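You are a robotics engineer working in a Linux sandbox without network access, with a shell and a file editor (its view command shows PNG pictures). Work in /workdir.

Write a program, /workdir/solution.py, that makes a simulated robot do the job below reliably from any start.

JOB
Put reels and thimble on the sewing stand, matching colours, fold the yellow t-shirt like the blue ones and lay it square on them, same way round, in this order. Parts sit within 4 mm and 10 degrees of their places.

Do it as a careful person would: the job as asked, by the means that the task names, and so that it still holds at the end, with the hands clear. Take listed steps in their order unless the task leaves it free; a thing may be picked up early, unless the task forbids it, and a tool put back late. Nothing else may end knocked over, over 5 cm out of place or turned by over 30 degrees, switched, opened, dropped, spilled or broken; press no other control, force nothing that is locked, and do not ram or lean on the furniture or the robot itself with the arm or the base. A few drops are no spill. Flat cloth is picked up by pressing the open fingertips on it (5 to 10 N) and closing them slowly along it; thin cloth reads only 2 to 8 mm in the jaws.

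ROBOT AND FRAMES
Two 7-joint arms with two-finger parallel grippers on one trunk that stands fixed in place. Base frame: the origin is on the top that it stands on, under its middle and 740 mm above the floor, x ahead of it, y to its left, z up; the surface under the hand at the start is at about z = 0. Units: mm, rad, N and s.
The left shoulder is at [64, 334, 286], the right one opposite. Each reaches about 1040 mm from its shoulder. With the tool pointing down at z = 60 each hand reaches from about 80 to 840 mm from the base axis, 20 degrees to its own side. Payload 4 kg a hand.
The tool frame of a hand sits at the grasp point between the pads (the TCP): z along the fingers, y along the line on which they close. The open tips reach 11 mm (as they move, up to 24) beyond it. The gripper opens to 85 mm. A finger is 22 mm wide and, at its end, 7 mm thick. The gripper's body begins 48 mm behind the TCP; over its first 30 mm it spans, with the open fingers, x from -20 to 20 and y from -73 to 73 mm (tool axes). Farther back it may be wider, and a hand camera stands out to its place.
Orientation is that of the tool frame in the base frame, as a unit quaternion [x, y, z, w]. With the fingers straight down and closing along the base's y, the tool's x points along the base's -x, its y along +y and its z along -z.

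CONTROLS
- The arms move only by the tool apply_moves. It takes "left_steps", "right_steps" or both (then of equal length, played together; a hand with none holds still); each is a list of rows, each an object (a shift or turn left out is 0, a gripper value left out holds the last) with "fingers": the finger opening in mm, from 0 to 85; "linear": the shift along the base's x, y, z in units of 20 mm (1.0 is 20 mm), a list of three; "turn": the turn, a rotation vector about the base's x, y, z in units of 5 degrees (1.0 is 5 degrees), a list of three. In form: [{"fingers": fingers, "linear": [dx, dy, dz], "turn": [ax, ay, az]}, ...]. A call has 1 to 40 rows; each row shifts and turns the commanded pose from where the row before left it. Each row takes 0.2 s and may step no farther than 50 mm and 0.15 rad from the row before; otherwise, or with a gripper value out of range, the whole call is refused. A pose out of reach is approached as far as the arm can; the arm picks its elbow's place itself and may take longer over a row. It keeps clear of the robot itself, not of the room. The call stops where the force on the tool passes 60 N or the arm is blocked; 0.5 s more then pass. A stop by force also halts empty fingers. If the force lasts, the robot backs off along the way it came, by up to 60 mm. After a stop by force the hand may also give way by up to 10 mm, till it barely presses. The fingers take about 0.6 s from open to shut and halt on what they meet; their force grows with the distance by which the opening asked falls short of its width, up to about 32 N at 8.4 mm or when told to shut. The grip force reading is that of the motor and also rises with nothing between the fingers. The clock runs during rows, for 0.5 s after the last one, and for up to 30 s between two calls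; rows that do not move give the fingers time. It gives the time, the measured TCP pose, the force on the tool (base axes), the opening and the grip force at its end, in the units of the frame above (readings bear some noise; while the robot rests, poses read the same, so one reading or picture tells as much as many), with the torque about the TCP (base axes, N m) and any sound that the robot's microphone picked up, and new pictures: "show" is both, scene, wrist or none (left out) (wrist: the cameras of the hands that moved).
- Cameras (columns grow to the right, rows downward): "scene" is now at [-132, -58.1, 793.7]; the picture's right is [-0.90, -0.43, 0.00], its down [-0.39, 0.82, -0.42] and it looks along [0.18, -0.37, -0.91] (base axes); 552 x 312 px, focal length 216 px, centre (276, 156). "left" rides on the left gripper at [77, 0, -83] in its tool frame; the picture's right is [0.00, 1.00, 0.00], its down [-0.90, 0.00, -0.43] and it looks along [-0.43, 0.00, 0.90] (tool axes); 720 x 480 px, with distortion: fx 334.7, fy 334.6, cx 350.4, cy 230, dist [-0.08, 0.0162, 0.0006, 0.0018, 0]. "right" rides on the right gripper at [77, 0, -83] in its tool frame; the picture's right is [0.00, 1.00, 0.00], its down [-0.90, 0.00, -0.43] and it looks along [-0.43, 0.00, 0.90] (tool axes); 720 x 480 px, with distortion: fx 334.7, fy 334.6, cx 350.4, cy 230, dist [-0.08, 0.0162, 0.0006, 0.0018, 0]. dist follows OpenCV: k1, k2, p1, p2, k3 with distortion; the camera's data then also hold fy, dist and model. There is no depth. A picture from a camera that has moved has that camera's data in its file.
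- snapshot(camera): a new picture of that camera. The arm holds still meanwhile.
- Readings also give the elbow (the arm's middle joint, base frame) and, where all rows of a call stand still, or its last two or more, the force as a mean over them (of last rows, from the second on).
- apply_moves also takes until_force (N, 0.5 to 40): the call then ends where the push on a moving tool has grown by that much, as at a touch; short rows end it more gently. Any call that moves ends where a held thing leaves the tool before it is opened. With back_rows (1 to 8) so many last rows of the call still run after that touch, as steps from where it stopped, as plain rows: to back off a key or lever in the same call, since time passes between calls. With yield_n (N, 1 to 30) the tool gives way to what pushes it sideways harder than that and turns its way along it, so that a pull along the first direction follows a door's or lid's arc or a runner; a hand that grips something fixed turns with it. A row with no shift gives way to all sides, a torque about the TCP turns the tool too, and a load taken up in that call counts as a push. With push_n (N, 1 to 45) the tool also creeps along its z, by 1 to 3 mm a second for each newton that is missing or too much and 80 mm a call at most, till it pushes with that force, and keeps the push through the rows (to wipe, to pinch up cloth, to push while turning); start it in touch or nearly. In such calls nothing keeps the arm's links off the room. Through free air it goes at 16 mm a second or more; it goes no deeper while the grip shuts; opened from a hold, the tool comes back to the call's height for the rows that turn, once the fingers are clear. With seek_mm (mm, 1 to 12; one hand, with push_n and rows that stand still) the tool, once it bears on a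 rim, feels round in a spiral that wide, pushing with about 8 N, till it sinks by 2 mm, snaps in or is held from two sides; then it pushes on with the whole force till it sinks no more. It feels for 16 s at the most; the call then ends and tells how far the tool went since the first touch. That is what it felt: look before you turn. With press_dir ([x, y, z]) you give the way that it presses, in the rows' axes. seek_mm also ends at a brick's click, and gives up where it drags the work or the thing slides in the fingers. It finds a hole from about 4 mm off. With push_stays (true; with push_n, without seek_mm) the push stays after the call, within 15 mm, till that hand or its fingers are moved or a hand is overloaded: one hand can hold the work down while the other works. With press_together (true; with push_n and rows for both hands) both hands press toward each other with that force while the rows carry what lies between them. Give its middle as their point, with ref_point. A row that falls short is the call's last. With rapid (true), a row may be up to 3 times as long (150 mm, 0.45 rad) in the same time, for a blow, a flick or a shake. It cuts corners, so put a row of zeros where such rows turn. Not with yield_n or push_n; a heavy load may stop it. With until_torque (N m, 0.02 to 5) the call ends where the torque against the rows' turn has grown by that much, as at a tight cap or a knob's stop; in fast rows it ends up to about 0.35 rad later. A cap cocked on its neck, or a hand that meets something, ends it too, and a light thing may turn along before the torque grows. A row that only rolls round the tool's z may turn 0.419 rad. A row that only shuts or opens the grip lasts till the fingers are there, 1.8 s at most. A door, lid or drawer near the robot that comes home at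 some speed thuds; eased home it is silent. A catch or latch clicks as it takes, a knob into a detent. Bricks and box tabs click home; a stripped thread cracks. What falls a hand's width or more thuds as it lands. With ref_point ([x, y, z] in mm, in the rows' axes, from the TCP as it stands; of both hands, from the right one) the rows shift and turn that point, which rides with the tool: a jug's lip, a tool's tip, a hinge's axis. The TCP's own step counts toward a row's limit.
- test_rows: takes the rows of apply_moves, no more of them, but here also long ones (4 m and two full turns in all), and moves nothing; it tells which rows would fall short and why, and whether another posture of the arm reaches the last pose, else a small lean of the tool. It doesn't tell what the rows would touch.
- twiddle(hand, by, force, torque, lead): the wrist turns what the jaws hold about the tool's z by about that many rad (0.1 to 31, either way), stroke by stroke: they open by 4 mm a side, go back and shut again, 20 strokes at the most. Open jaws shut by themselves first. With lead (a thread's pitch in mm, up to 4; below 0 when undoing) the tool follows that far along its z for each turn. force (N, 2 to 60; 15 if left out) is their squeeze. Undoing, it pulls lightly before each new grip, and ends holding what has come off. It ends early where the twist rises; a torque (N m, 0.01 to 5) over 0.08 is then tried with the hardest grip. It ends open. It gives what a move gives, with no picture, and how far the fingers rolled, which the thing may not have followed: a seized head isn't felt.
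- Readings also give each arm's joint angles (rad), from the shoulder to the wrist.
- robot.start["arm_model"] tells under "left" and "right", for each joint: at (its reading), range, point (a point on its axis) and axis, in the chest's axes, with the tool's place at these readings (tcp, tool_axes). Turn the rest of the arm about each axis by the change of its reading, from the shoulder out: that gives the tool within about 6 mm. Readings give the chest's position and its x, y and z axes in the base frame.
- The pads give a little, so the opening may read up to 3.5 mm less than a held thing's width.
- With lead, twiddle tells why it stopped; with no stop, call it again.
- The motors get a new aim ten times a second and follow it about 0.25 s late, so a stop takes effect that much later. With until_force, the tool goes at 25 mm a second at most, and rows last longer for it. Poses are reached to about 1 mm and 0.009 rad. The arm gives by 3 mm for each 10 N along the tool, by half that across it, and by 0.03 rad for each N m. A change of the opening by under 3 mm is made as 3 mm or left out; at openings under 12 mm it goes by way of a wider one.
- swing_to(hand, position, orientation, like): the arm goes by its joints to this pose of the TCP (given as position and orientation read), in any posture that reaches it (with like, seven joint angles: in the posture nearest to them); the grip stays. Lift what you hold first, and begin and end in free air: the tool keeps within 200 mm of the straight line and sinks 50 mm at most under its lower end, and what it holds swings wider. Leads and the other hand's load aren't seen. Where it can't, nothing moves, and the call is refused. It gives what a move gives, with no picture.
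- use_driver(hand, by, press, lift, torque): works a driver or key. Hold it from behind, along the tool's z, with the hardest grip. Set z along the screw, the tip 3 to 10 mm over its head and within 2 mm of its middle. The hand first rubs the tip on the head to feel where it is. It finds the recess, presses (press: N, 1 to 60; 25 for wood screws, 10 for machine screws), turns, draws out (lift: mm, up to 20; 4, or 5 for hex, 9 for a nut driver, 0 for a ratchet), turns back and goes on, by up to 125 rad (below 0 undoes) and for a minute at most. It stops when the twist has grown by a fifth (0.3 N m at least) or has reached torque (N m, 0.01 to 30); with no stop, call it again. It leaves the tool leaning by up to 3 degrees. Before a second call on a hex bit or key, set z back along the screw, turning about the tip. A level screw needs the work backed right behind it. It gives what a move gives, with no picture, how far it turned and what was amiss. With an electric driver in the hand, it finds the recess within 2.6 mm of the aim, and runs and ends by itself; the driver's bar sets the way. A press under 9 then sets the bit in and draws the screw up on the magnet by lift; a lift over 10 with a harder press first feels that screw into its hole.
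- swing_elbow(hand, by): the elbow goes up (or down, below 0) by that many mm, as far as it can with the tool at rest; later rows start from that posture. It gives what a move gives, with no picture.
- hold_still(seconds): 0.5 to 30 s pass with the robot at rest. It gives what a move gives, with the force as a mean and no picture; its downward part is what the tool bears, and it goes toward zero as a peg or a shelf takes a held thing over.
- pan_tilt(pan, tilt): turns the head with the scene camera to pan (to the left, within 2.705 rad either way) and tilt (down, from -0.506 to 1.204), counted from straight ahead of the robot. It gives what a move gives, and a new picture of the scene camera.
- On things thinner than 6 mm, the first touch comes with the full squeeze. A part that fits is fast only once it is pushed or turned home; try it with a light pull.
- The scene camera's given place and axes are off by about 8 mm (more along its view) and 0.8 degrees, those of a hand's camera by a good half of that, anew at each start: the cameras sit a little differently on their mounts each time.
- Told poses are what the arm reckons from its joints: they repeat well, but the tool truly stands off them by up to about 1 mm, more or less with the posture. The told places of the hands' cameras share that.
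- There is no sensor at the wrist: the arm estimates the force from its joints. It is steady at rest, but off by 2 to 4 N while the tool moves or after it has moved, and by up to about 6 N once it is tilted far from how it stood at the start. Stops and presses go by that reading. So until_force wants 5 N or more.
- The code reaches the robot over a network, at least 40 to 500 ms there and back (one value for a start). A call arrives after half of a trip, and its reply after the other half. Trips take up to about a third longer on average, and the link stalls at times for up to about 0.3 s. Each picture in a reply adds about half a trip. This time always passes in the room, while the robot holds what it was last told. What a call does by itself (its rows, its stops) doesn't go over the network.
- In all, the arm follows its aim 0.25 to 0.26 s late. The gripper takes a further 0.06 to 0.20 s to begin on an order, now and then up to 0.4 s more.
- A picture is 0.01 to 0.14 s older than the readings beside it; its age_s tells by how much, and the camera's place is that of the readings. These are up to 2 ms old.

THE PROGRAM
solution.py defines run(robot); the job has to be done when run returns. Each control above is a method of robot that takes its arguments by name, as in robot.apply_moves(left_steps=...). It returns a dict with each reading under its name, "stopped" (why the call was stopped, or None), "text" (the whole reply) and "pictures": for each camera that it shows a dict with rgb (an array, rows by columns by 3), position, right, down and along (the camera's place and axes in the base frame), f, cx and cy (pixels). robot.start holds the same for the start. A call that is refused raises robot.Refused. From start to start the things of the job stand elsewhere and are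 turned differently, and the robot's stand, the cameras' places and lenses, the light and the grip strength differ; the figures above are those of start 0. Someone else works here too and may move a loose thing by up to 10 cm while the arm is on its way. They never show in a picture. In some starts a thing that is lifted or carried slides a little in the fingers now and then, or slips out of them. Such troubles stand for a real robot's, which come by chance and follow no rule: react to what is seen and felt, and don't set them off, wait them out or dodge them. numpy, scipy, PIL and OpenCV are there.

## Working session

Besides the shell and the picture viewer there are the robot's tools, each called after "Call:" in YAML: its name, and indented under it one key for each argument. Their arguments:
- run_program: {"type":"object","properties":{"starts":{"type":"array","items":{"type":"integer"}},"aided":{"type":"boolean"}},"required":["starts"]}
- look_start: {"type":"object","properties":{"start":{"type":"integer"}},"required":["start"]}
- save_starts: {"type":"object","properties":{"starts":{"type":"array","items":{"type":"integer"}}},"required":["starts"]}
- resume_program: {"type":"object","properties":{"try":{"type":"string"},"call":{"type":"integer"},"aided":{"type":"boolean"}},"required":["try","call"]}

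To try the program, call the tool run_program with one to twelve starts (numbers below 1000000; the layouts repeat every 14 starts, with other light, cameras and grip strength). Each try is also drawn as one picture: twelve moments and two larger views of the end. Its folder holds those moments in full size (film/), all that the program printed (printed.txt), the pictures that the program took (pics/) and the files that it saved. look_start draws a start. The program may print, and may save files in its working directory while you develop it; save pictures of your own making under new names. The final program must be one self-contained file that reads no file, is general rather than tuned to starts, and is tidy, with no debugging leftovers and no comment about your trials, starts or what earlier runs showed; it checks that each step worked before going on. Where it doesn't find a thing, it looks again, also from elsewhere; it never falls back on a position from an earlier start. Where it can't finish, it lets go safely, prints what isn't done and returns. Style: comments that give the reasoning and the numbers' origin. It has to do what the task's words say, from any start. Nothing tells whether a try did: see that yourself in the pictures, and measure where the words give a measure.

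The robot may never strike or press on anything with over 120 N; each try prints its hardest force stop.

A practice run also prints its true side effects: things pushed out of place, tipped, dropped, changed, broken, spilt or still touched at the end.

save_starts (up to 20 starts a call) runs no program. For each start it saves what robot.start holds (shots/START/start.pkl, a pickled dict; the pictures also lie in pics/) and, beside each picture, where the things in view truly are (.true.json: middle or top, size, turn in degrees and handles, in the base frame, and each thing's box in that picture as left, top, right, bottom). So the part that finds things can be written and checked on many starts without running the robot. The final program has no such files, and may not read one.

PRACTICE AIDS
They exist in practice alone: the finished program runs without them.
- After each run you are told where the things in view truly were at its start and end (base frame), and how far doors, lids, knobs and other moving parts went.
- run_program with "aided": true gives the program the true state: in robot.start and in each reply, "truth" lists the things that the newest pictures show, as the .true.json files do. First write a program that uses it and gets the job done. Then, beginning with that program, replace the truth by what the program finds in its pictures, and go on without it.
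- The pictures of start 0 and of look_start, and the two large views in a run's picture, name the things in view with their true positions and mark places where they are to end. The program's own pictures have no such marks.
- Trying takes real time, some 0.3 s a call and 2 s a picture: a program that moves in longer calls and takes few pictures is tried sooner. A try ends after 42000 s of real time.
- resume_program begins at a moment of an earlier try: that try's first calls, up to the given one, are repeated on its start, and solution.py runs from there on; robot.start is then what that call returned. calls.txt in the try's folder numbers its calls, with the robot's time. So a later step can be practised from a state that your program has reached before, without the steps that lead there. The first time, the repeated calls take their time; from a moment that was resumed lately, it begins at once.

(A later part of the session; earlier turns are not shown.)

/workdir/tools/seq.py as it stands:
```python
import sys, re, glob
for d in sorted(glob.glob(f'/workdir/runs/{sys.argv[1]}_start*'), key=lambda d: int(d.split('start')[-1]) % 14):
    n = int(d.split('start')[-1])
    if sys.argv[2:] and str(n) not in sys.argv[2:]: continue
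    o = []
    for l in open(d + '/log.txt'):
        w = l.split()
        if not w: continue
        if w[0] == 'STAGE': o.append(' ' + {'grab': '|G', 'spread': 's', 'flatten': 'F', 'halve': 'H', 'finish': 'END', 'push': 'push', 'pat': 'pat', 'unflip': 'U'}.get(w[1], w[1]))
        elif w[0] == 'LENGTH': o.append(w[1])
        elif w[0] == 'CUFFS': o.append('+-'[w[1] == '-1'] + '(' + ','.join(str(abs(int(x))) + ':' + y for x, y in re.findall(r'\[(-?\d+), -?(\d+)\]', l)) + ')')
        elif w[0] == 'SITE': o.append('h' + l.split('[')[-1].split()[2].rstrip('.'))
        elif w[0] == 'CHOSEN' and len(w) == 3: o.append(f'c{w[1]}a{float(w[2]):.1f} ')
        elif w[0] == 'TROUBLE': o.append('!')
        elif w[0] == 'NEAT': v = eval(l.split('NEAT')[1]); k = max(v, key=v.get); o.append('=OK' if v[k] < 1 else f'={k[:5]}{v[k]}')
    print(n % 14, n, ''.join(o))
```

Call:
run_program:
  starts: [1008,1009,1010,1011,1012,1013,1014,1015,1029,1017,1018,1019]
  aided: false

```text
start 1008: the program ran to its end; ended at 624 s after 219 calls; force stops 0; side effects: none; picture: runs/028_start1008/film.png
truly, at the start (base frame, mm): sewing stand middle [76.0, -673.0, 31.0], turned 161.0 degrees; green thread reel middle [327.0, -705.0, 19.0], turned -4.0 degrees; blue thread reel middle [381.0, -575.0, 19.0], turned -59.0 degrees; red thread reel middle [173.0, -440.0, 19.0], turned -121.0 degrees; white thread reel middle [402.0, -435.0, 19.0], turned -100.0 degrees; brass thimble middle [328.0, -450.0, 12.0], turned 49.0 degrees; yellow t-shirt middle [204.0, -246.0, 33.0], its own corners (two of the hem, then the upper outer ends) [[182.0, -308.0, 2.0], [208.0, -286.0, 1.0], [206.0, -171.0, 1.0], [208.0, -329.0, 1.0]], the middle of its top edge [159.0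, -279.0, 30.0], 21% lying open; leaflet middle [-140.0, -614.0, 133.0], turned 87.0 degrees; folded blue t-shirt middle [307.0, 64.0, 31.0], turned 69.0 degrees; folded blue t-shirt middle [312.0, 67.0, 10.0], turned 66.0 degrees
truly, at the end (base frame, mm): sewing stand middle [77.0, -674.0, 31.0], turned 160.0 degrees; green thread reel middle [38.0, -693.0, 35.0], turned -58.0 degrees; blue thread reel middle [96.0, -714.0, 35.0], turned -105.0 degrees; red thread reel middle [115.0, -655.0, 35.0], turned -111.0 degrees; white thread reel middle [59.0, -635.0, 35.0], turned -167.0 degrees; brass thimble middle [78.0, -675.0, 56.0], turned -19.0 degrees; yellow t-shirt middle [318.0, 53.0, 53.0], its own corners (two of the hem, then the upper outer ends) [[212.0, 71.0, 43.0], [238.0, 120.0, 43.0], [319.0, 34.0, 49.0], [294.0, 110.0, 43.0]], the middle of its top edge [212.0, 101.0, 56.0], 29% lying open; leaflet middle [-140.0, -614.0, 133.0], turned 87.0 degrees; folded blue t-shirt middle [307.0, 64.0, 31.0], turned 69.0 degrees; folded blue t-shirt middle [312.0, 67.0, 10.0], turned 66.0 degrees
624 3574 [] pu3 gr3 sp8 fl15 gr22 sp27 fl34 sp34 fl41 ha47 fi50 NEAT pa56 NEAT pu60 []

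start 1009: the program ran to its end; ended at 536 s after 185 calls; force stops 0; side effects: none; picture: runs/028_start1009/film.png
truly, at the start (base frame, mm): sewing stand middle [282.0, -581.0, 31.0], turned -64.0 degrees; green thread reel middle [447.0, -422.0, 19.0], turned 62.0 degrees; blue thread reel middle [315.0, -786.0, 19.0], turned 93.0 degrees; red thread reel middle [443.0, -778.0, 19.0], turned 87.0 degrees; white thread reel middle [356.0, -716.0, 19.0], turned -21.0 degrees; brass thimble middle [478.0, -621.0, 12.0], turned 67.0 degrees; yellow t-shirt middle [345.0, -308.0, 33.0], its own corners (two of the hem, then the upper outer ends) [[338.0, -374.0, 2.0], [358.0, -347.0, 1.0], [329.0, -235.0, 1.0], [368.0, -388.0, 1.0]], the middle of its top edge [308.0, -351.0, 30.0], 21% lying open; leaflet middle [-80.0, -657.0, 133.0], turned 88.0 degrees; folded blue t-shirt middle [317.0, 47.0, 31.0], turned 82.0 degrees; folded blue t-shirt middle [319.0, 61.0, 10.0], turned 80.0 degrees
truly, at the end (base frame, mm): sewing stand middle [282.0, -581.0, 31.0], turned -64.0 degrees; green thread reel middle [323.0, -594.0, 35.0], turned 39.0 degrees; blue thread reel middle [295.0, -540.0, 35.0], turned 89.0 degrees; red thread reel middle [242.0, -568.0, 35.0], turned 87.0 degrees; white thread reel middle [268.0, -622.0, 35.0], turned -22.0 degrees; brass thimble middle [282.0, -581.0, 56.0], turned 67.0 degrees; yellow t-shirt middle [330.0, 46.0, 53.0], its own corners (two of the hem, then the upper outer ends) [[238.0, 83.0, 43.0], [233.0, 114.0, 43.0], [312.0, 18.0, 50.0], [303.0, 105.0, 42.0]], the middle of its top edge [221.0, 57.0, 55.0], 27% lying open; folded blue t-shirt middle [317.0, 47.0, 31.0], turned 82.0 degrees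; leaflet middle [-80.0, -657.0, 133.0], turned 88.0 degrees; folded blue t-shirt middle [319.0, 61.0, 10.0], turned 80.0 degrees
536 3150 [] pu2 gr3 sp8 sp16 fl23 sp24 fl31 ha39 fi43 NEAT pa49 NEAT pu52 []

start 1010: the program ran to its end; ended at 2229 s after 673 calls; force stops 0; side effects: mended tee is still touched; picture: runs/028_start1010/film.png
truly, at the start (base frame, mm): sewing stand middle [153.0, -624.0, 31.0], turned 89.0 degrees; green thread reel middle [257.0, -412.0, 19.0], turned -67.0 degrees; blue thread reel middle [310.0, -438.0, 19.0], turned -79.0 degrees; red thread reel middle [265.0, -666.0, 19.0], turned 176.0 degrees; white thread reel middle [407.0, -468.0, 19.0], turned -24.0 degrees; brass thimble middle [314.0, -604.0, 12.0], turned 59.0 degrees; yellow t-shirt middle [270.0, -225.0, 33.0], its own corners (two of the hem, then the upper outer ends) [[281.0, -291.0, 2.0], [293.0, -260.0, 1.0], [236.0, -159.0, 1.0], [314.0, -296.0, 1.0]], the middle of its top edge [246.0, -276.0, 30.0], 21% lying open; leaflet middle [-61.0, -624.0, 133.0], turned 98.0 degrees; folded blue t-shirt middle [282.0, 69.0, 31.0], turned 105.0 degrees; folded blue t-shirt middle [279.0, 71.0, 10.0], turned 102.0 degrees
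truly, at the end (base frame, mm): sewing stand middle [153.0, -626.0, 31.0], turned 88.0 degrees; green thread reel middle [124.0, -595.0, 35.0], turned -113.0 degrees; blue thread reel middle [121.0, -655.0, 35.0], turned -148.0 degrees; red thread reel middle [182.0, -658.0, 35.0], turned -180.0 degrees; white thread reel middle [183.0, -597.0, 35.0], turned -96.0 degrees; brass thimble middle [153.0, -626.0, 56.0], turned 37.0 degrees; yellow t-shirt middle [345.0, -522.0, 247.0], its own corners (two of the hem, then the upper outer ends) [[395.0, -588.0, 190.0], [324.0, -441.0, 24.0], [307.0, -584.0, 49.0], [334.0, -517.0, 524.0]], the middle of its top edge [319.0, -478.0, 277.0], 13% lying open
2229 15006 [] pu3 gr3 sp11 fl18 ha24 sp30 sp38 gr46 sp53 fl58 ha62 fi65 !stopped in row 13 (left hand): the arm w gr72 !a shirt is not to be seen gr79 !a shirt is not to be seen gr84 !a shirt is not to be seen gr89 !a shirt is not to be seen gr95 !a shirt is not to be seen gr100 !a shirt is not to be seen gr106 !a shirt is not to be seen gr112 !a shirt is not to be seen gr117 sp122 sp128 sp135 sp142 sp148 gr156 sp161 fl167 ha171 sp177 fl183 ha189 fi193 untidy gr199 sp205 sp211 sp218 sp224 sp230 sp236 sp241 sp249 TimeUp

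start 1011: the program ran to its end; ended at 862 s after 283 calls; force stops 0; side effects: none; picture: runs/028_start1011/film.png
truly, at the start (base frame, mm): sewing stand middle [186.0, -593.0, 31.0], turned 161.0 degrees; green thread reel middle [411.0, -551.0, 19.0], turned -38.0 degrees; blue thread reel middle [421.0, -492.0, 19.0], turned -7.0 degrees; red thread reel middle [402.0, -640.0, 19.0], turned 117.0 degrees; white thread reel middle [457.0, -701.0, 19.0], turned -160.0 degrees; brass thimble middle [238.0, -359.0, 12.0], turned 71.0 degrees; yellow t-shirt middle [249.0, -243.0, 33.0], its own corners (two of the hem, then the upper outer ends) [[267.0, -307.0, 2.0], [275.0, -275.0, 1.0], [208.0, -181.0, 1.0], [300.0, -309.0, 1.0]], the middle of its top edge [230.0, -296.0, 30.0], 21% lying open; folded blue t-shirt middle [231.0, -18.0, 31.0], turned 84.0 degrees; folded blue t-shirt middle [234.0, -4.0, 10.0], turned 81.0 degrees
truly, at the end (base frame, mm): sewing stand middle [187.0, -595.0, 31.0], turned 160.0 degrees; green thread reel middle [148.0, -614.0, 35.0], turned -81.0 degrees; blue thread reel middle [205.0, -634.0, 35.0], turned -44.0 degrees; red thread reel middle [226.0, -577.0, 35.0], turned 114.0 degrees; white thread reel middle [169.0, -557.0, 35.0], turned -180.0 degrees; brass thimble middle [186.0, -595.0, 56.0], turned -176.0 degrees; yellow t-shirt middle [241.0, -16.0, 52.0], its own corners (two of the hem, then the upper outer ends) [[150.0, 27.0, 43.0], [157.0, 43.0, 43.0], [254.0, -46.0, 50.0], [189.0, 63.0, 43.0]], the middle of its top edge [127.0, -6.0, 46.0], 27% lying open; leaflet middle [-73.0, -654.0, 133.0], turned 88.0 degrees
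861 5052 [] pu3 gr3 sp11 ha19 fl26 sp26 fl33 sp40 sp49 sp56 sp63 fl67 ha71 fi74 NEAT pa80 !stopped in row 3 (right hand): the held  pa82 NEAT pu84 []

start 1012: the program ran to its end; ended at 614 s after 210 calls; force stops 0; side effects: none; picture: runs/028_start1012/film.png
truly, at the start (base frame, mm): sewing stand middle [263.0, -586.0, 31.0], turned 39.0 degrees; green thread reel middle [429.0, -780.0, 19.0], turned -75.0 degrees; blue thread reel middle [463.0, -573.0, 19.0], turned -153.0 degrees; red thread reel middle [416.0, -445.0, 19.0], turned -2.0 degrees; white thread reel middle [403.0, -691.0, 19.0], turned 153.0 degrees; brass thimble middle [469.0, -623.0, 12.0], turned -167.0 degrees; yellow t-shirt middle [242.0, -334.0, 33.0], its own corners (two of the hem, then the upper outer ends) [[264.0, -397.0, 2.0], [270.0, -364.0, 1.0], [197.0, -274.0, 1.0], [297.0, -396.0, 1.0]], the middle of its top edge [227.0, -388.0, 30.0], 21% lying open; leaflet middle [-39.0, -626.0, 133.0], turned 82.0 degrees; folded blue t-shirt middle [256.0, -22.0, 31.0], turned 75.0 degrees; folded blue t-shirt middle [260.0, -13.0, 10.0], turned 73.0 degrees
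truly, at the end (base frame, mm): sewing stand middle [263.0, -586.0, 31.0], turned 39.0 degrees; green thread reel middle [268.0, -543.0, 35.0], turned -74.0 degrees; blue thread reel middle [221.0, -581.0, 35.0], turned -157.0 degrees; red thread reel middle [259.0, -628.0, 35.0], turned -46.0 degrees; white thread reel middle [306.0, -591.0, 35.0], turned 157.0 degrees; brass thimble middle [264.0, -585.0, 56.0], turned -166.0 degrees; yellow t-shirt middle [260.0, -25.0, 53.0], its own corners (two of the hem, then the upper outer ends) [[156.0, -5.0, 43.0], [169.0, 36.0, 43.0], [255.0, -38.0, 51.0], [240.0, 52.0, 43.0]], the middle of its top edge [155.0, 6.0, 51.0], 27% lying open; leaflet middle [-39.0, -626.0, 133.0], turned 82.0 degrees
614 3970 [] pu2 gr2 sp11 sp19 fl27 sp29 ha35 fl40 sp41 fl48 ha54 fi60 NEAT pa64 NEAT pu66 []

start 1013: the program ran to its end; ended at 689 s after 226 calls; force stops 0; side effects: none; picture: runs/028_start1013/film.png
truly, at the start (base frame, mm): sewing stand middle [53.0, -158.0, 31.0], turned -50.0 degrees; green thread reel middle [209.0, -147.0, 19.0], turned -60.0 degrees; blue thread reel middle [330.0, -48.0, 19.0], turned 27.0 degrees; red thread reel middle [212.0, -241.0, 19.0], turned -175.0 degrees; white thread reel middle [293.0, -303.0, 19.0], turned 9.0 degrees; brass thimble middle [144.0, -7.0, 12.0], turned 124.0 degrees; yellow t-shirt middle [219.0, 161.0, 33.0], its own corners (two of the hem, then the upper outer ends) [[214.0, 95.0, 2.0], [233.0, 122.0, 1.0], [202.0, 234.0, 1.0], [245.0, 82.0, 1.0]], the middle of its top edge [183.0, 117.0, 30.0], 21% lying open
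truly, at the end (base frame, mm): sewing stand middle [53.0, -157.0, 31.0], turned -52.0 degrees; green thread reel middle [94.0, -162.0, 35.0], turned -61.0 degrees; blue thread reel middle [58.0, -114.0, 35.0], turned -23.0 degrees; red thread reel middle [10.0, -153.0, 35.0], turned 178.0 degrees; white thread reel middle [48.0, -201.0, 35.0], turned -132.0 degrees; brass thimble middle [52.0, -158.0, 56.0], turned 56.0 degrees; yellow t-shirt middle [218.0, 574.0, 54.0], its own corners (two of the hem, then the upper outer ends) [[136.0, 559.0, 51.0], [118.0, 588.0, 43.0], [197.0, 534.0, 43.0], [188.0, 594.0, 54.0]], the middle of its top edge [106.0, 552.0, 43.0], 27% lying open; leaflet middle [-222.0, -188.0, 133.0], turned 84.0 degrees; folded blue t-shirt middle [204.0, 572.0, 31.0], turned 100.0 degrees; folded blue t-shirt middle [201.0, 568.0, 10.0], turned 99.0 degrees
688 3526 [] pu3 gr4 sp10 sp21 sp31 fl37 ha42 fi47 NEAT pa55 NEAT pu58 []

start 1014: the program ran to its end; ended at 428 s after 150 calls; force stops 0; side effects: none; picture: runs/028_start1014/film.png
truly, at the start (base frame, mm): sewing stand middle [286.0, -639.0, 31.0], turned -7.0 degrees; green thread reel middle [304.0, -800.0, 19.0], turned 168.0 degrees; blue thread reel middle [405.0, -803.0, 19.0], turned 98.0 degrees; red thread reel middle [408.0, -597.0, 19.0], turned 83.0 degrees; white thread reel middle [456.0, -529.0, 19.0], turned -166.0 degrees; brass thimble middle [423.0, -656.0, 12.0], turned 15.0 degrees; yellow t-shirt middle [310.0, -330.0, 33.0], its own corners (two of the hem, then the upper outer ends) [[323.0, -395.0, 2.0], [333.0, -363.0, 1.0], [273.0, -265.0, 1.0], [356.0, -399.0, 1.0]], the middle of its top edge [287.0, -382.0, 30.0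], 21% lying open; leaflet middle [-24.0, -612.0, 133.0], turned 81.0 degrees; folded blue t-shirt middle [247.0, 104.0, 31.0], turned 57.0 degrees; folded blue t-shirt middle [255.0, 106.0, 10.0], turned 55.0 degrees
truly, at the end (base frame, mm): sewing stand middle [287.0, -640.0, 31.0], turned -8.0 degrees; green thread reel middle [322.0, -614.0, 35.0], turned -146.0 degrees; blue thread reel middle [262.0, -605.0, 35.0], turned 98.0 degrees; red thread reel middle [253.0, -667.0, 35.0], turned 36.0 degrees; white thread reel middle [313.0, -674.0, 35.0], turned 171.0 degrees; brass thimble middle [286.0, -640.0, 56.0], turned -3.0 degrees; yellow t-shirt middle [261.0, 94.0, 53.0], its own corners (two of the hem, then the upper outer ends) [[174.0, 151.0, 43.0], [192.0, 161.0, 43.0], [241.0, 75.0, 43.0], [263.0, 139.0, 52.0]], the middle of its top edge [167.0, 144.0, 55.0], 29% lying open; leaflet middle [-24.0, -612.0, 133.0], turned 81.0 degrees; folded blue t-shirt middle [247.0, 104.0, 31.0], turned 57.0 degrees; folded blue t-shirt middle [255.0, 106.0, 10.0], turned 55.0 degrees
428 2143 [] pu3 gr3 sp11 ha18 fi24 NEAT pa32 NEAT pu36 []

start 1015: the program ran to its end; ended at 2486 s after 691 calls; force stops 0; side effects: tee pile was pushed out of place; mended tee is still touched; picture: runs/028_start1015/film.png
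truly, at the start (base frame, mm): sewing stand middle [204.0, 707.0, 31.0], turned 178.0 degrees; green thread reel middle [201.0, 473.0, 19.0], turned -126.0 degrees; blue thread reel middle [68.0, 632.0, 19.0], turned -85.0 degrees; red thread reel middle [151.0, 578.0, 19.0], turned -63.0 degrees; white thread reel middle [90.0, 708.0, 19.0], turned -43.0 degrees; brass thimble middle [-30.0, 475.0, 12.0], turned 154.0 degrees; yellow t-shirt middle [145.0, 168.0, 33.0], its own corners (two of the hem, then the upper outer ends) [[158.0, 233.0, 2.0], [136.0, 208.0, 1.0], [154.0, 93.0, 1.0], [129.0, 249.0, 1.0]], the middle of its top edge [185.0, 207.0, 30.0], 21% lying open; folded blue t-shirt middle [242.0, -75.0, 31.0], turned -76.0 degrees; folded blue t-shirt middle [244.0, -77.0, 10.0], turned -79.0 degrees
truly, at the end (base frame, mm): sewing stand middle [205.0, 707.0, 31.0], turned 178.0 degrees; green thread reel middle [174.0, 677.0, 35.0], turned -104.0 degrees; blue thread reel middle [236.0, 675.0, 35.0], turned -85.0 degrees; red thread reel middle [238.0, 736.0, 35.0], turned -85.0 degrees; white thread reel middle [176.0, 737.0, 35.0], turned -62.0 degrees; brass thimble middle [206.0, 707.0, 56.0], turned 64.0 degrees; yellow t-shirt middle [259.0, -231.0, 53.0], its own corners (two of the hem, then the upper outer ends) [[340.0, -167.0, 43.0], [360.0, -200.0, 43.0], [261.0, -187.0, 61.0], [250.0, -263.0, 42.0]], the middle of its top edge [372.0, -216.0, 57.0], 26% lying open; folded blue t-shirt middle [275.0, -231.0, 31.0], turned -77.0 degrees; folded blue t-shirt middle [278.0, -226.0, 10.0], turned -77.0 degrees
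2486 15073 [] pu3 gr3 sp12 sp23 sp33 fl41 ha46 fi51 untidy gr59 sp62 sp68 fl73 ha79 fi82 untidy gr87 sp90 sp96 fl101 gr105 sp109 sp115 sp122 fl127 sp132 fl139 ha146 fi148 untidy gr154 sp163 gr169 sp175 !stopped in row 10 (left hand): the held  gr178 sp182 fl188 sp193 fl200 ha208 fi214 untidy gr220 sp224 fl229 sp230 fl236 ha241 fi245 TimeUp

start 1029: the program ran to its end; ended at 995 s after 311 calls; force stops 0; side effects: none; picture: runs/028_start1029/film.png
truly, at the start (base frame, mm): sewing stand middle [204.0, 707.0, 31.0], turned 178.0 degrees; green thread reel middle [201.0, 473.0, 19.0], turned -126.0 degrees; blue thread reel middle [68.0, 632.0, 19.0], turned -85.0 degrees; red thread reel middle [151.0, 578.0, 19.0], turned -63.0 degrees; white thread reel middle [90.0, 708.0, 19.0], turned -43.0 degrees; brass thimble middle [-30.0, 475.0, 12.0], turned 154.0 degrees; yellow t-shirt middle [145.0, 168.0, 33.0], its own corners (two of the hem, then the upper outer ends) [[158.0, 233.0, 2.0], [136.0, 208.0, 1.0], [154.0, 93.0, 1.0], [129.0, 249.0, 1.0]], the middle of its top edge [185.0, 207.0, 30.0], 21% lying open; folded blue t-shirt middle [242.0, -75.0, 31.0], turned -76.0 degrees; folded blue t-shirt middle [244.0, -77.0, 10.0], turned -79.0 degrees
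truly, at the end (base frame, mm): sewing stand middle [205.0, 707.0, 31.0], turned 178.0 degrees; green thread reel middle [175.0, 678.0, 35.0], turned -103.0 degrees; blue thread reel middle [235.0, 676.0, 35.0], turned -85.0 degrees; red thread reel middle [237.0, 737.0, 35.0], turned -62.0 degrees; white thread reel middle [175.0, 738.0, 35.0], turned -65.0 degrees; brass thimble middle [206.0, 708.0, 56.0], turned 109.0 degrees; yellow t-shirt middle [215.0, -70.0, 50.0], its own corners (two of the hem, then the upper outer ends) [[301.0, -20.0, 43.0], [302.0, -47.0, 43.0], [228.0, -14.0, 43.0], [199.0, -69.0, 47.0]], the middle of its top edge [328.0, -48.0, 45.0], 29% lying open; leaflet middle [467.0, 591.0, 133.0], turned -96.0 degrees; folded blue t-shirt middle [237.0, -75.0, 31.0], turned -73.0 degrees
995 5819 [] pu3 gr4 sp13 !stopped in row 11 (left hand): the arm w gr18 sp24 !stopped in row 11 (left hand): the arm w gr28 sp35 sp43 fl51 fl60 fl65 sp66 fl72 sp73 fl79 ha83 fi87 NEAT pa93 !stopped in row 3 (left hand): the held t pa95 NEAT pu97 []

start 1017: the program ran to its end; ended at 513 s after 157 calls; force stops 0; side effects: none; picture: runs/028_start1017/film.png
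truly, at the start (base frame, mm): sewing stand middle [122.0, -562.0, 31.0], turned 94.0 degrees; green thread reel middle [297.0, -531.0, 19.0], turned 175.0 degrees; blue thread reel middle [355.0, -482.0, 19.0], turned 116.0 degrees; red thread reel middle [406.0, -682.0, 19.0], turned 169.0 degrees; white thread reel middle [397.0, -800.0, 19.0], turned 21.0 degrees; brass thimble middle [485.0, -548.0, 12.0], turned -42.0 degrees; yellow t-shirt middle [354.0, -326.0, 33.0], its own corners (two of the hem, then the upper outer ends) [[364.0, -392.0, 2.0], [376.0, -361.0, 1.0], [321.0, -259.0, 1.0], [397.0, -397.0, 1.0]], the middle of its top edge [329.0, -377.0, 31.0], 21% lying open; folded blue t-shirt middle [330.0, -2.0, 31.0], turned 69.0 degrees; folded blue t-shirt middle [336.0, 1.0, 10.0], turned 66.0 degrees; leaflet middle [-81.0, -668.0, 133.0], turned 90.0 degrees
truly, at the end (base frame, mm): sewing stand middle [122.0, -565.0, 31.0], turned 90.0 degrees; green thread reel middle [93.0, -535.0, 35.0], turned 125.0 degrees; blue thread reel middle [92.0, -596.0, 35.0], turned 66.0 degrees; red thread reel middle [152.0, -595.0, 35.0], turned 141.0 degrees; white thread reel middle [152.0, -535.0, 35.0], turned -23.0 degrees; brass thimble middle [123.0, -565.0, 56.0], turned -88.0 degrees; yellow t-shirt middle [335.0, -4.0, 53.0], its own corners (two of the hem, then the upper outer ends) [[242.0, 7.0, 43.0], [257.0, 40.0, 45.0], [293.0, -24.0, 53.0], [337.0, 42.0, 43.0]], the middle of its top edge [234.0, 41.0, 46.0], 29% lying open; leaflet middle [-81.0, -668.0, 133.0], turned 90.0 degrees
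513 2689 [] pu3 gr4 sp12 fl19 sp20 ha29 fi35 NEAT pa41 NEAT pu45 []

start 1018: the program ran to its end; ended at 2496 s after 762 calls; force stops 0; side effects: tee pile was pushed out of place; mended tee is still touched; picture: runs/028_start1018/film.png
truly, at the start (base frame, mm): sewing stand middle [0.0, -161.0, 31.0], turned -16.0 degrees; green thread reel middle [281.0, -194.0, 19.0], turned -172.0 degrees; blue thread reel middle [221.0, -69.0, 19.0], turned -158.0 degrees; red thread reel middle [326.0, -99.0, 19.0], turned 149.0 degrees; white thread reel middle [200.0, -220.0, 19.0], turned 93.0 degrees; brass thimble middle [241.0, -116.0, 12.0], turned -89.0 degrees; yellow t-shirt middle [201.0, 144.0, 33.0], its own corners (two of the hem, then the upper outer ends) [[221.0, 81.0, 2.0], [228.0, 114.0, 1.0], [157.0, 205.0, 1.0], [254.0, 81.0, 1.0]], the middle of its top edge [184.0, 90.0, 30.0], 21% lying open
truly, at the end (base frame, mm): sewing stand middle [-1.0, -159.0, 31.0], turned -16.0 degrees; green thread reel middle [36.0, -139.0, 35.0], turned 164.0 degrees; blue thread reel middle [-22.0, -121.0, 35.0], turned 179.0 degrees; red thread reel middle [-39.0, -180.0, 35.0], turned 126.0 degrees; white thread reel middle [20.0, -198.0, 35.0], turned 23.0 degrees; brass thimble middle [-1.0, -159.0, 56.0], turned -112.0 degrees; yellow t-shirt middle [211.0, 165.0, 10.0], its own corners (two of the hem, then the upper outer ends) [[237.0, 431.0, 4.0], [177.0, 246.0, 24.0], [78.0, 24.0, 1.0], [414.0, 240.0, -4.0]], the middle of its top edge [282.0, 10.0, 2.0], 55% lying open; folded blue t-shirt middle [251.0, 527.0, 31.0], turned 69.0 degrees; folded blue t-shirt middle [250.0, 531.0, 10.0], turned 69.0 degrees
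2495 15015 [] pu3 gr3 sp11 fl19 sp25 ha32 fl38 sp39 fl46 sp49 sp54 sp60 fl66 sp66 fl70 ha76 fi81 untidy gr89 sp93 fl96 sp96 fl101 sp106 fl109 sp110 fl115 ha119 fi123 NEAT pa131 untidy gr134 sp140 sp145 sp149 sp154 sp161 sp168 sp177 gr183 sp187 gr192 sp197 sp205 fl210 sp211 fl216 sp222 sp227 fl233 sp234 sp241 fl249 sp250 TimeUp

start 1019: the program ran to its end; ended at 567 s after 205 calls; force stops 0; side effects: none; picture: runs/028_start1019/film.png
truly, at the start (base frame, mm): sewing stand middle [48.0, -580.0, 31.0], turned 123.0 degrees; green thread reel middle [204.0, -631.0, 19.0], turned 12.0 degrees; blue thread reel middle [342.0, -648.0, 19.0], turned -122.0 degrees; red thread reel middle [293.0, -544.0, 19.0], turned 81.0 degrees; white thread reel middle [326.0, -398.0, 19.0], turned 80.0 degrees; brass thimble middle [269.0, -712.0, 12.0], turned -122.0 degrees; yellow t-shirt middle [142.0, -153.0, 33.0], its own corners (two of the hem, then the upper outer ends) [[130.0, -218.0, 2.0], [151.0, -193.0, 1.0], [133.0, -78.0, 1.0], [158.0, -234.0, 1.0]], the middle of its top edge [102.0, -192.0, 31.0], 20% lying open; leaflet middle [-221.0, -606.0, 133.0], turned 89.0 degrees; folded blue t-shirt middle [200.0, 92.0, 31.0], turned 95.0 degrees; folded blue t-shirt middle [198.0, 98.0, 10.0], turned 92.0 degrees
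truly, at the end (base frame, mm): sewing stand middle [48.0, -580.0, 31.0], turned 123.0 degrees; green thread reel middle [6.0, -571.0, 35.0], turned -32.0 degrees; blue thread reel middle [40.0, -622.0, 35.0], turned -165.0 degrees; red thread reel middle [90.0, -589.0, 35.0], turned 36.0 degrees; white thread reel middle [56.0, -538.0, 35.0], turned 15.0 degrees; brass thimble middle [49.0, -580.0, 56.0], turned -145.0 degrees; yellow t-shirt middle [214.0, 90.0, 53.0], its own corners (two of the hem, then the upper outer ends) [[123.0, 78.0, 43.0], [129.0, 115.0, 51.0], [190.0, 53.0, 50.0], [194.0, 140.0, 43.0]], the middle of its top edge [101.0, 84.0, 43.0], 28% lying open; leaflet middle [-221.0, -606.0, 133.0], turned 89.0 degrees; folded blue t-shirt middle [200.0, 92.0, 31.0], turned 95.0 degrees
566 3314 [] pu2 gr3 sp7 fl15 sp18 fl25 sp35 ha41 fi46 NEAT pa52 NEAT pu55 []
```

```bash
cd /workdir && ls runs | grep 028 && python3 tools/seq.py 028 | cut -c1-400 && wc -c src/*.py
```

```text
028_start1008
028_start1009
028_start1010
028_start1011
028_start1012
028_start1013
028_start1014
028_start1015
028_start1017
028_start1018
028_start1019
028_start1029
0 1008 ! push |G s454h25 F-(150:42,191:68)c1.1a1.0 400h25 |G s560h25 F+(182:47,184:61) s550h25 F-(192:69,187:68)c1.5a-0.7 415h25 H END=OK pat=OK push
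1 1009  push |G s534h68 s555h68 F-(187:63) s559h68 F-(195:60,193:63)c0.1a1.1 420h25 H END=OK pat=OK push
2 1010  push |G s495h25 F-(196:56,185:52)c1.1a-0.3 457h25 H s441h25 s540h25 |G s557h25 F-(185:63,179:74)c0.9a-0.5 399h25 H END! |G! |G! |G! |G! |G! |G! |G! |G! |G s506h25 s478h25 s502h25 s476h25 s467h25!! |G s502h25 F-(184:49,191:70)c0.5a0.9 421h25 H s524h25 F-(190:63,165:39)c0.9a-0.5 378h25 H END=stick1.4 |G s501h25 s490h25 s475h25 s507h25 s499h25 s494h25 s510h25 s
3 1011  push |G s518h25 H F-(185:64,179:72) s489h25 F-(183:61,150:38)c0.4a-0.4 361h25 s411h25 s451h25 s481h25 s554h68 F-(163:71,193:70)c0.1a1.2 396h25 H END=OK pat pat=OK push
4 1012  push |G s536h68 s525h68 F-(186:60) s514h68 H F-(179:63,190:70) s528h68 F-(189:65,170:38)c1.5a-0.2 428h68 H END=OK pat=OK push
5 1013  push |G s484h105 s498h105 s561h105 F-(191:63,172:74)c1.9a-0.5 394h25 H END=OK pat=OK push
6 1014  push |G s504h25 H END=OK pat=OK push
7 1029 ! push |G s! |G s! |G s467h68 s429h105 F-(177:71,141:38)c0.4a-1.6 365h25 F+(190:66,168:48)c0.6a-1.7 391h68 F-(175:42,196:63) s534h68 F+(192:69) s527h68 F-(186:68,135:47)c0.1a-0.6 334h25 H END=OK pat pat=OK push
7 1015  push |G s472h25 s507h25 s539h25 F-(188:68,180:72)c0.7a-1.0 407h25 H END=colla18.0 |G s503h25 s558h68 F-(189:62,193:67)c1.8a0.4 414h25 H END=size7.3 |G s505h25 s524h25 F-(193:69,195:57)c1.9a-0.8 450h25 |G s506h25 s493h25 s535h25 F-(162:52,190:65)c1.7a0.5 392h25 s515h25 F+(173:38,187:61)c1.7a2.2 414h25 H END=stick1.36 |G s511h25 |G s! |G s516h25 F-(172:57,188:65)c1.5a0.6 405h25! s504h25 F+(1
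9 1017  push |G s448h25 F-(192:69) s500h25 H END=OK pat=OK push
10 1018  push |G s516h105 F-(212:150,182:68)c3.2a-0.6 441h25 s479h105 H F-(194:53,171:66) s527h105 F+(211:29) s514h105 s439h105 s539h105 F+(189:63,140:50) s557h105 F-(186:62,193:67)c3.5a0.4 416h25 H END=size1.48 |G s553h105 F+(236:106,182:65) s545h105 F-(158:43,191:67)c2.4a0.4 392h25 s524h105 F+(147:5,193:64) s548h105 F-(176:65,177:62)c8.8a-0.9 378h25 H END=size1.26 pat=size1.42 |G s270h68 s487h10
11 1019  push |G s556h105 F+(161:51,179:58) s511h68 F-(185:39,196:71)c1.2a0.5 456h25 s494h68 H END=OK pat=OK push
  3840 src/a_base.py
 22020 src/b_motion.py
 11605 src/c_camera.py
 15640 src/d_find.py
  5968 src/e_scene.py
 14417 src/f_parts.py
 10129 src/g_outline.py
 10553 src/h_pair.py
 22416 src/i_shirt.py
   993 src/y_run.py
  4980 src/z_dev.py
122561 total
```

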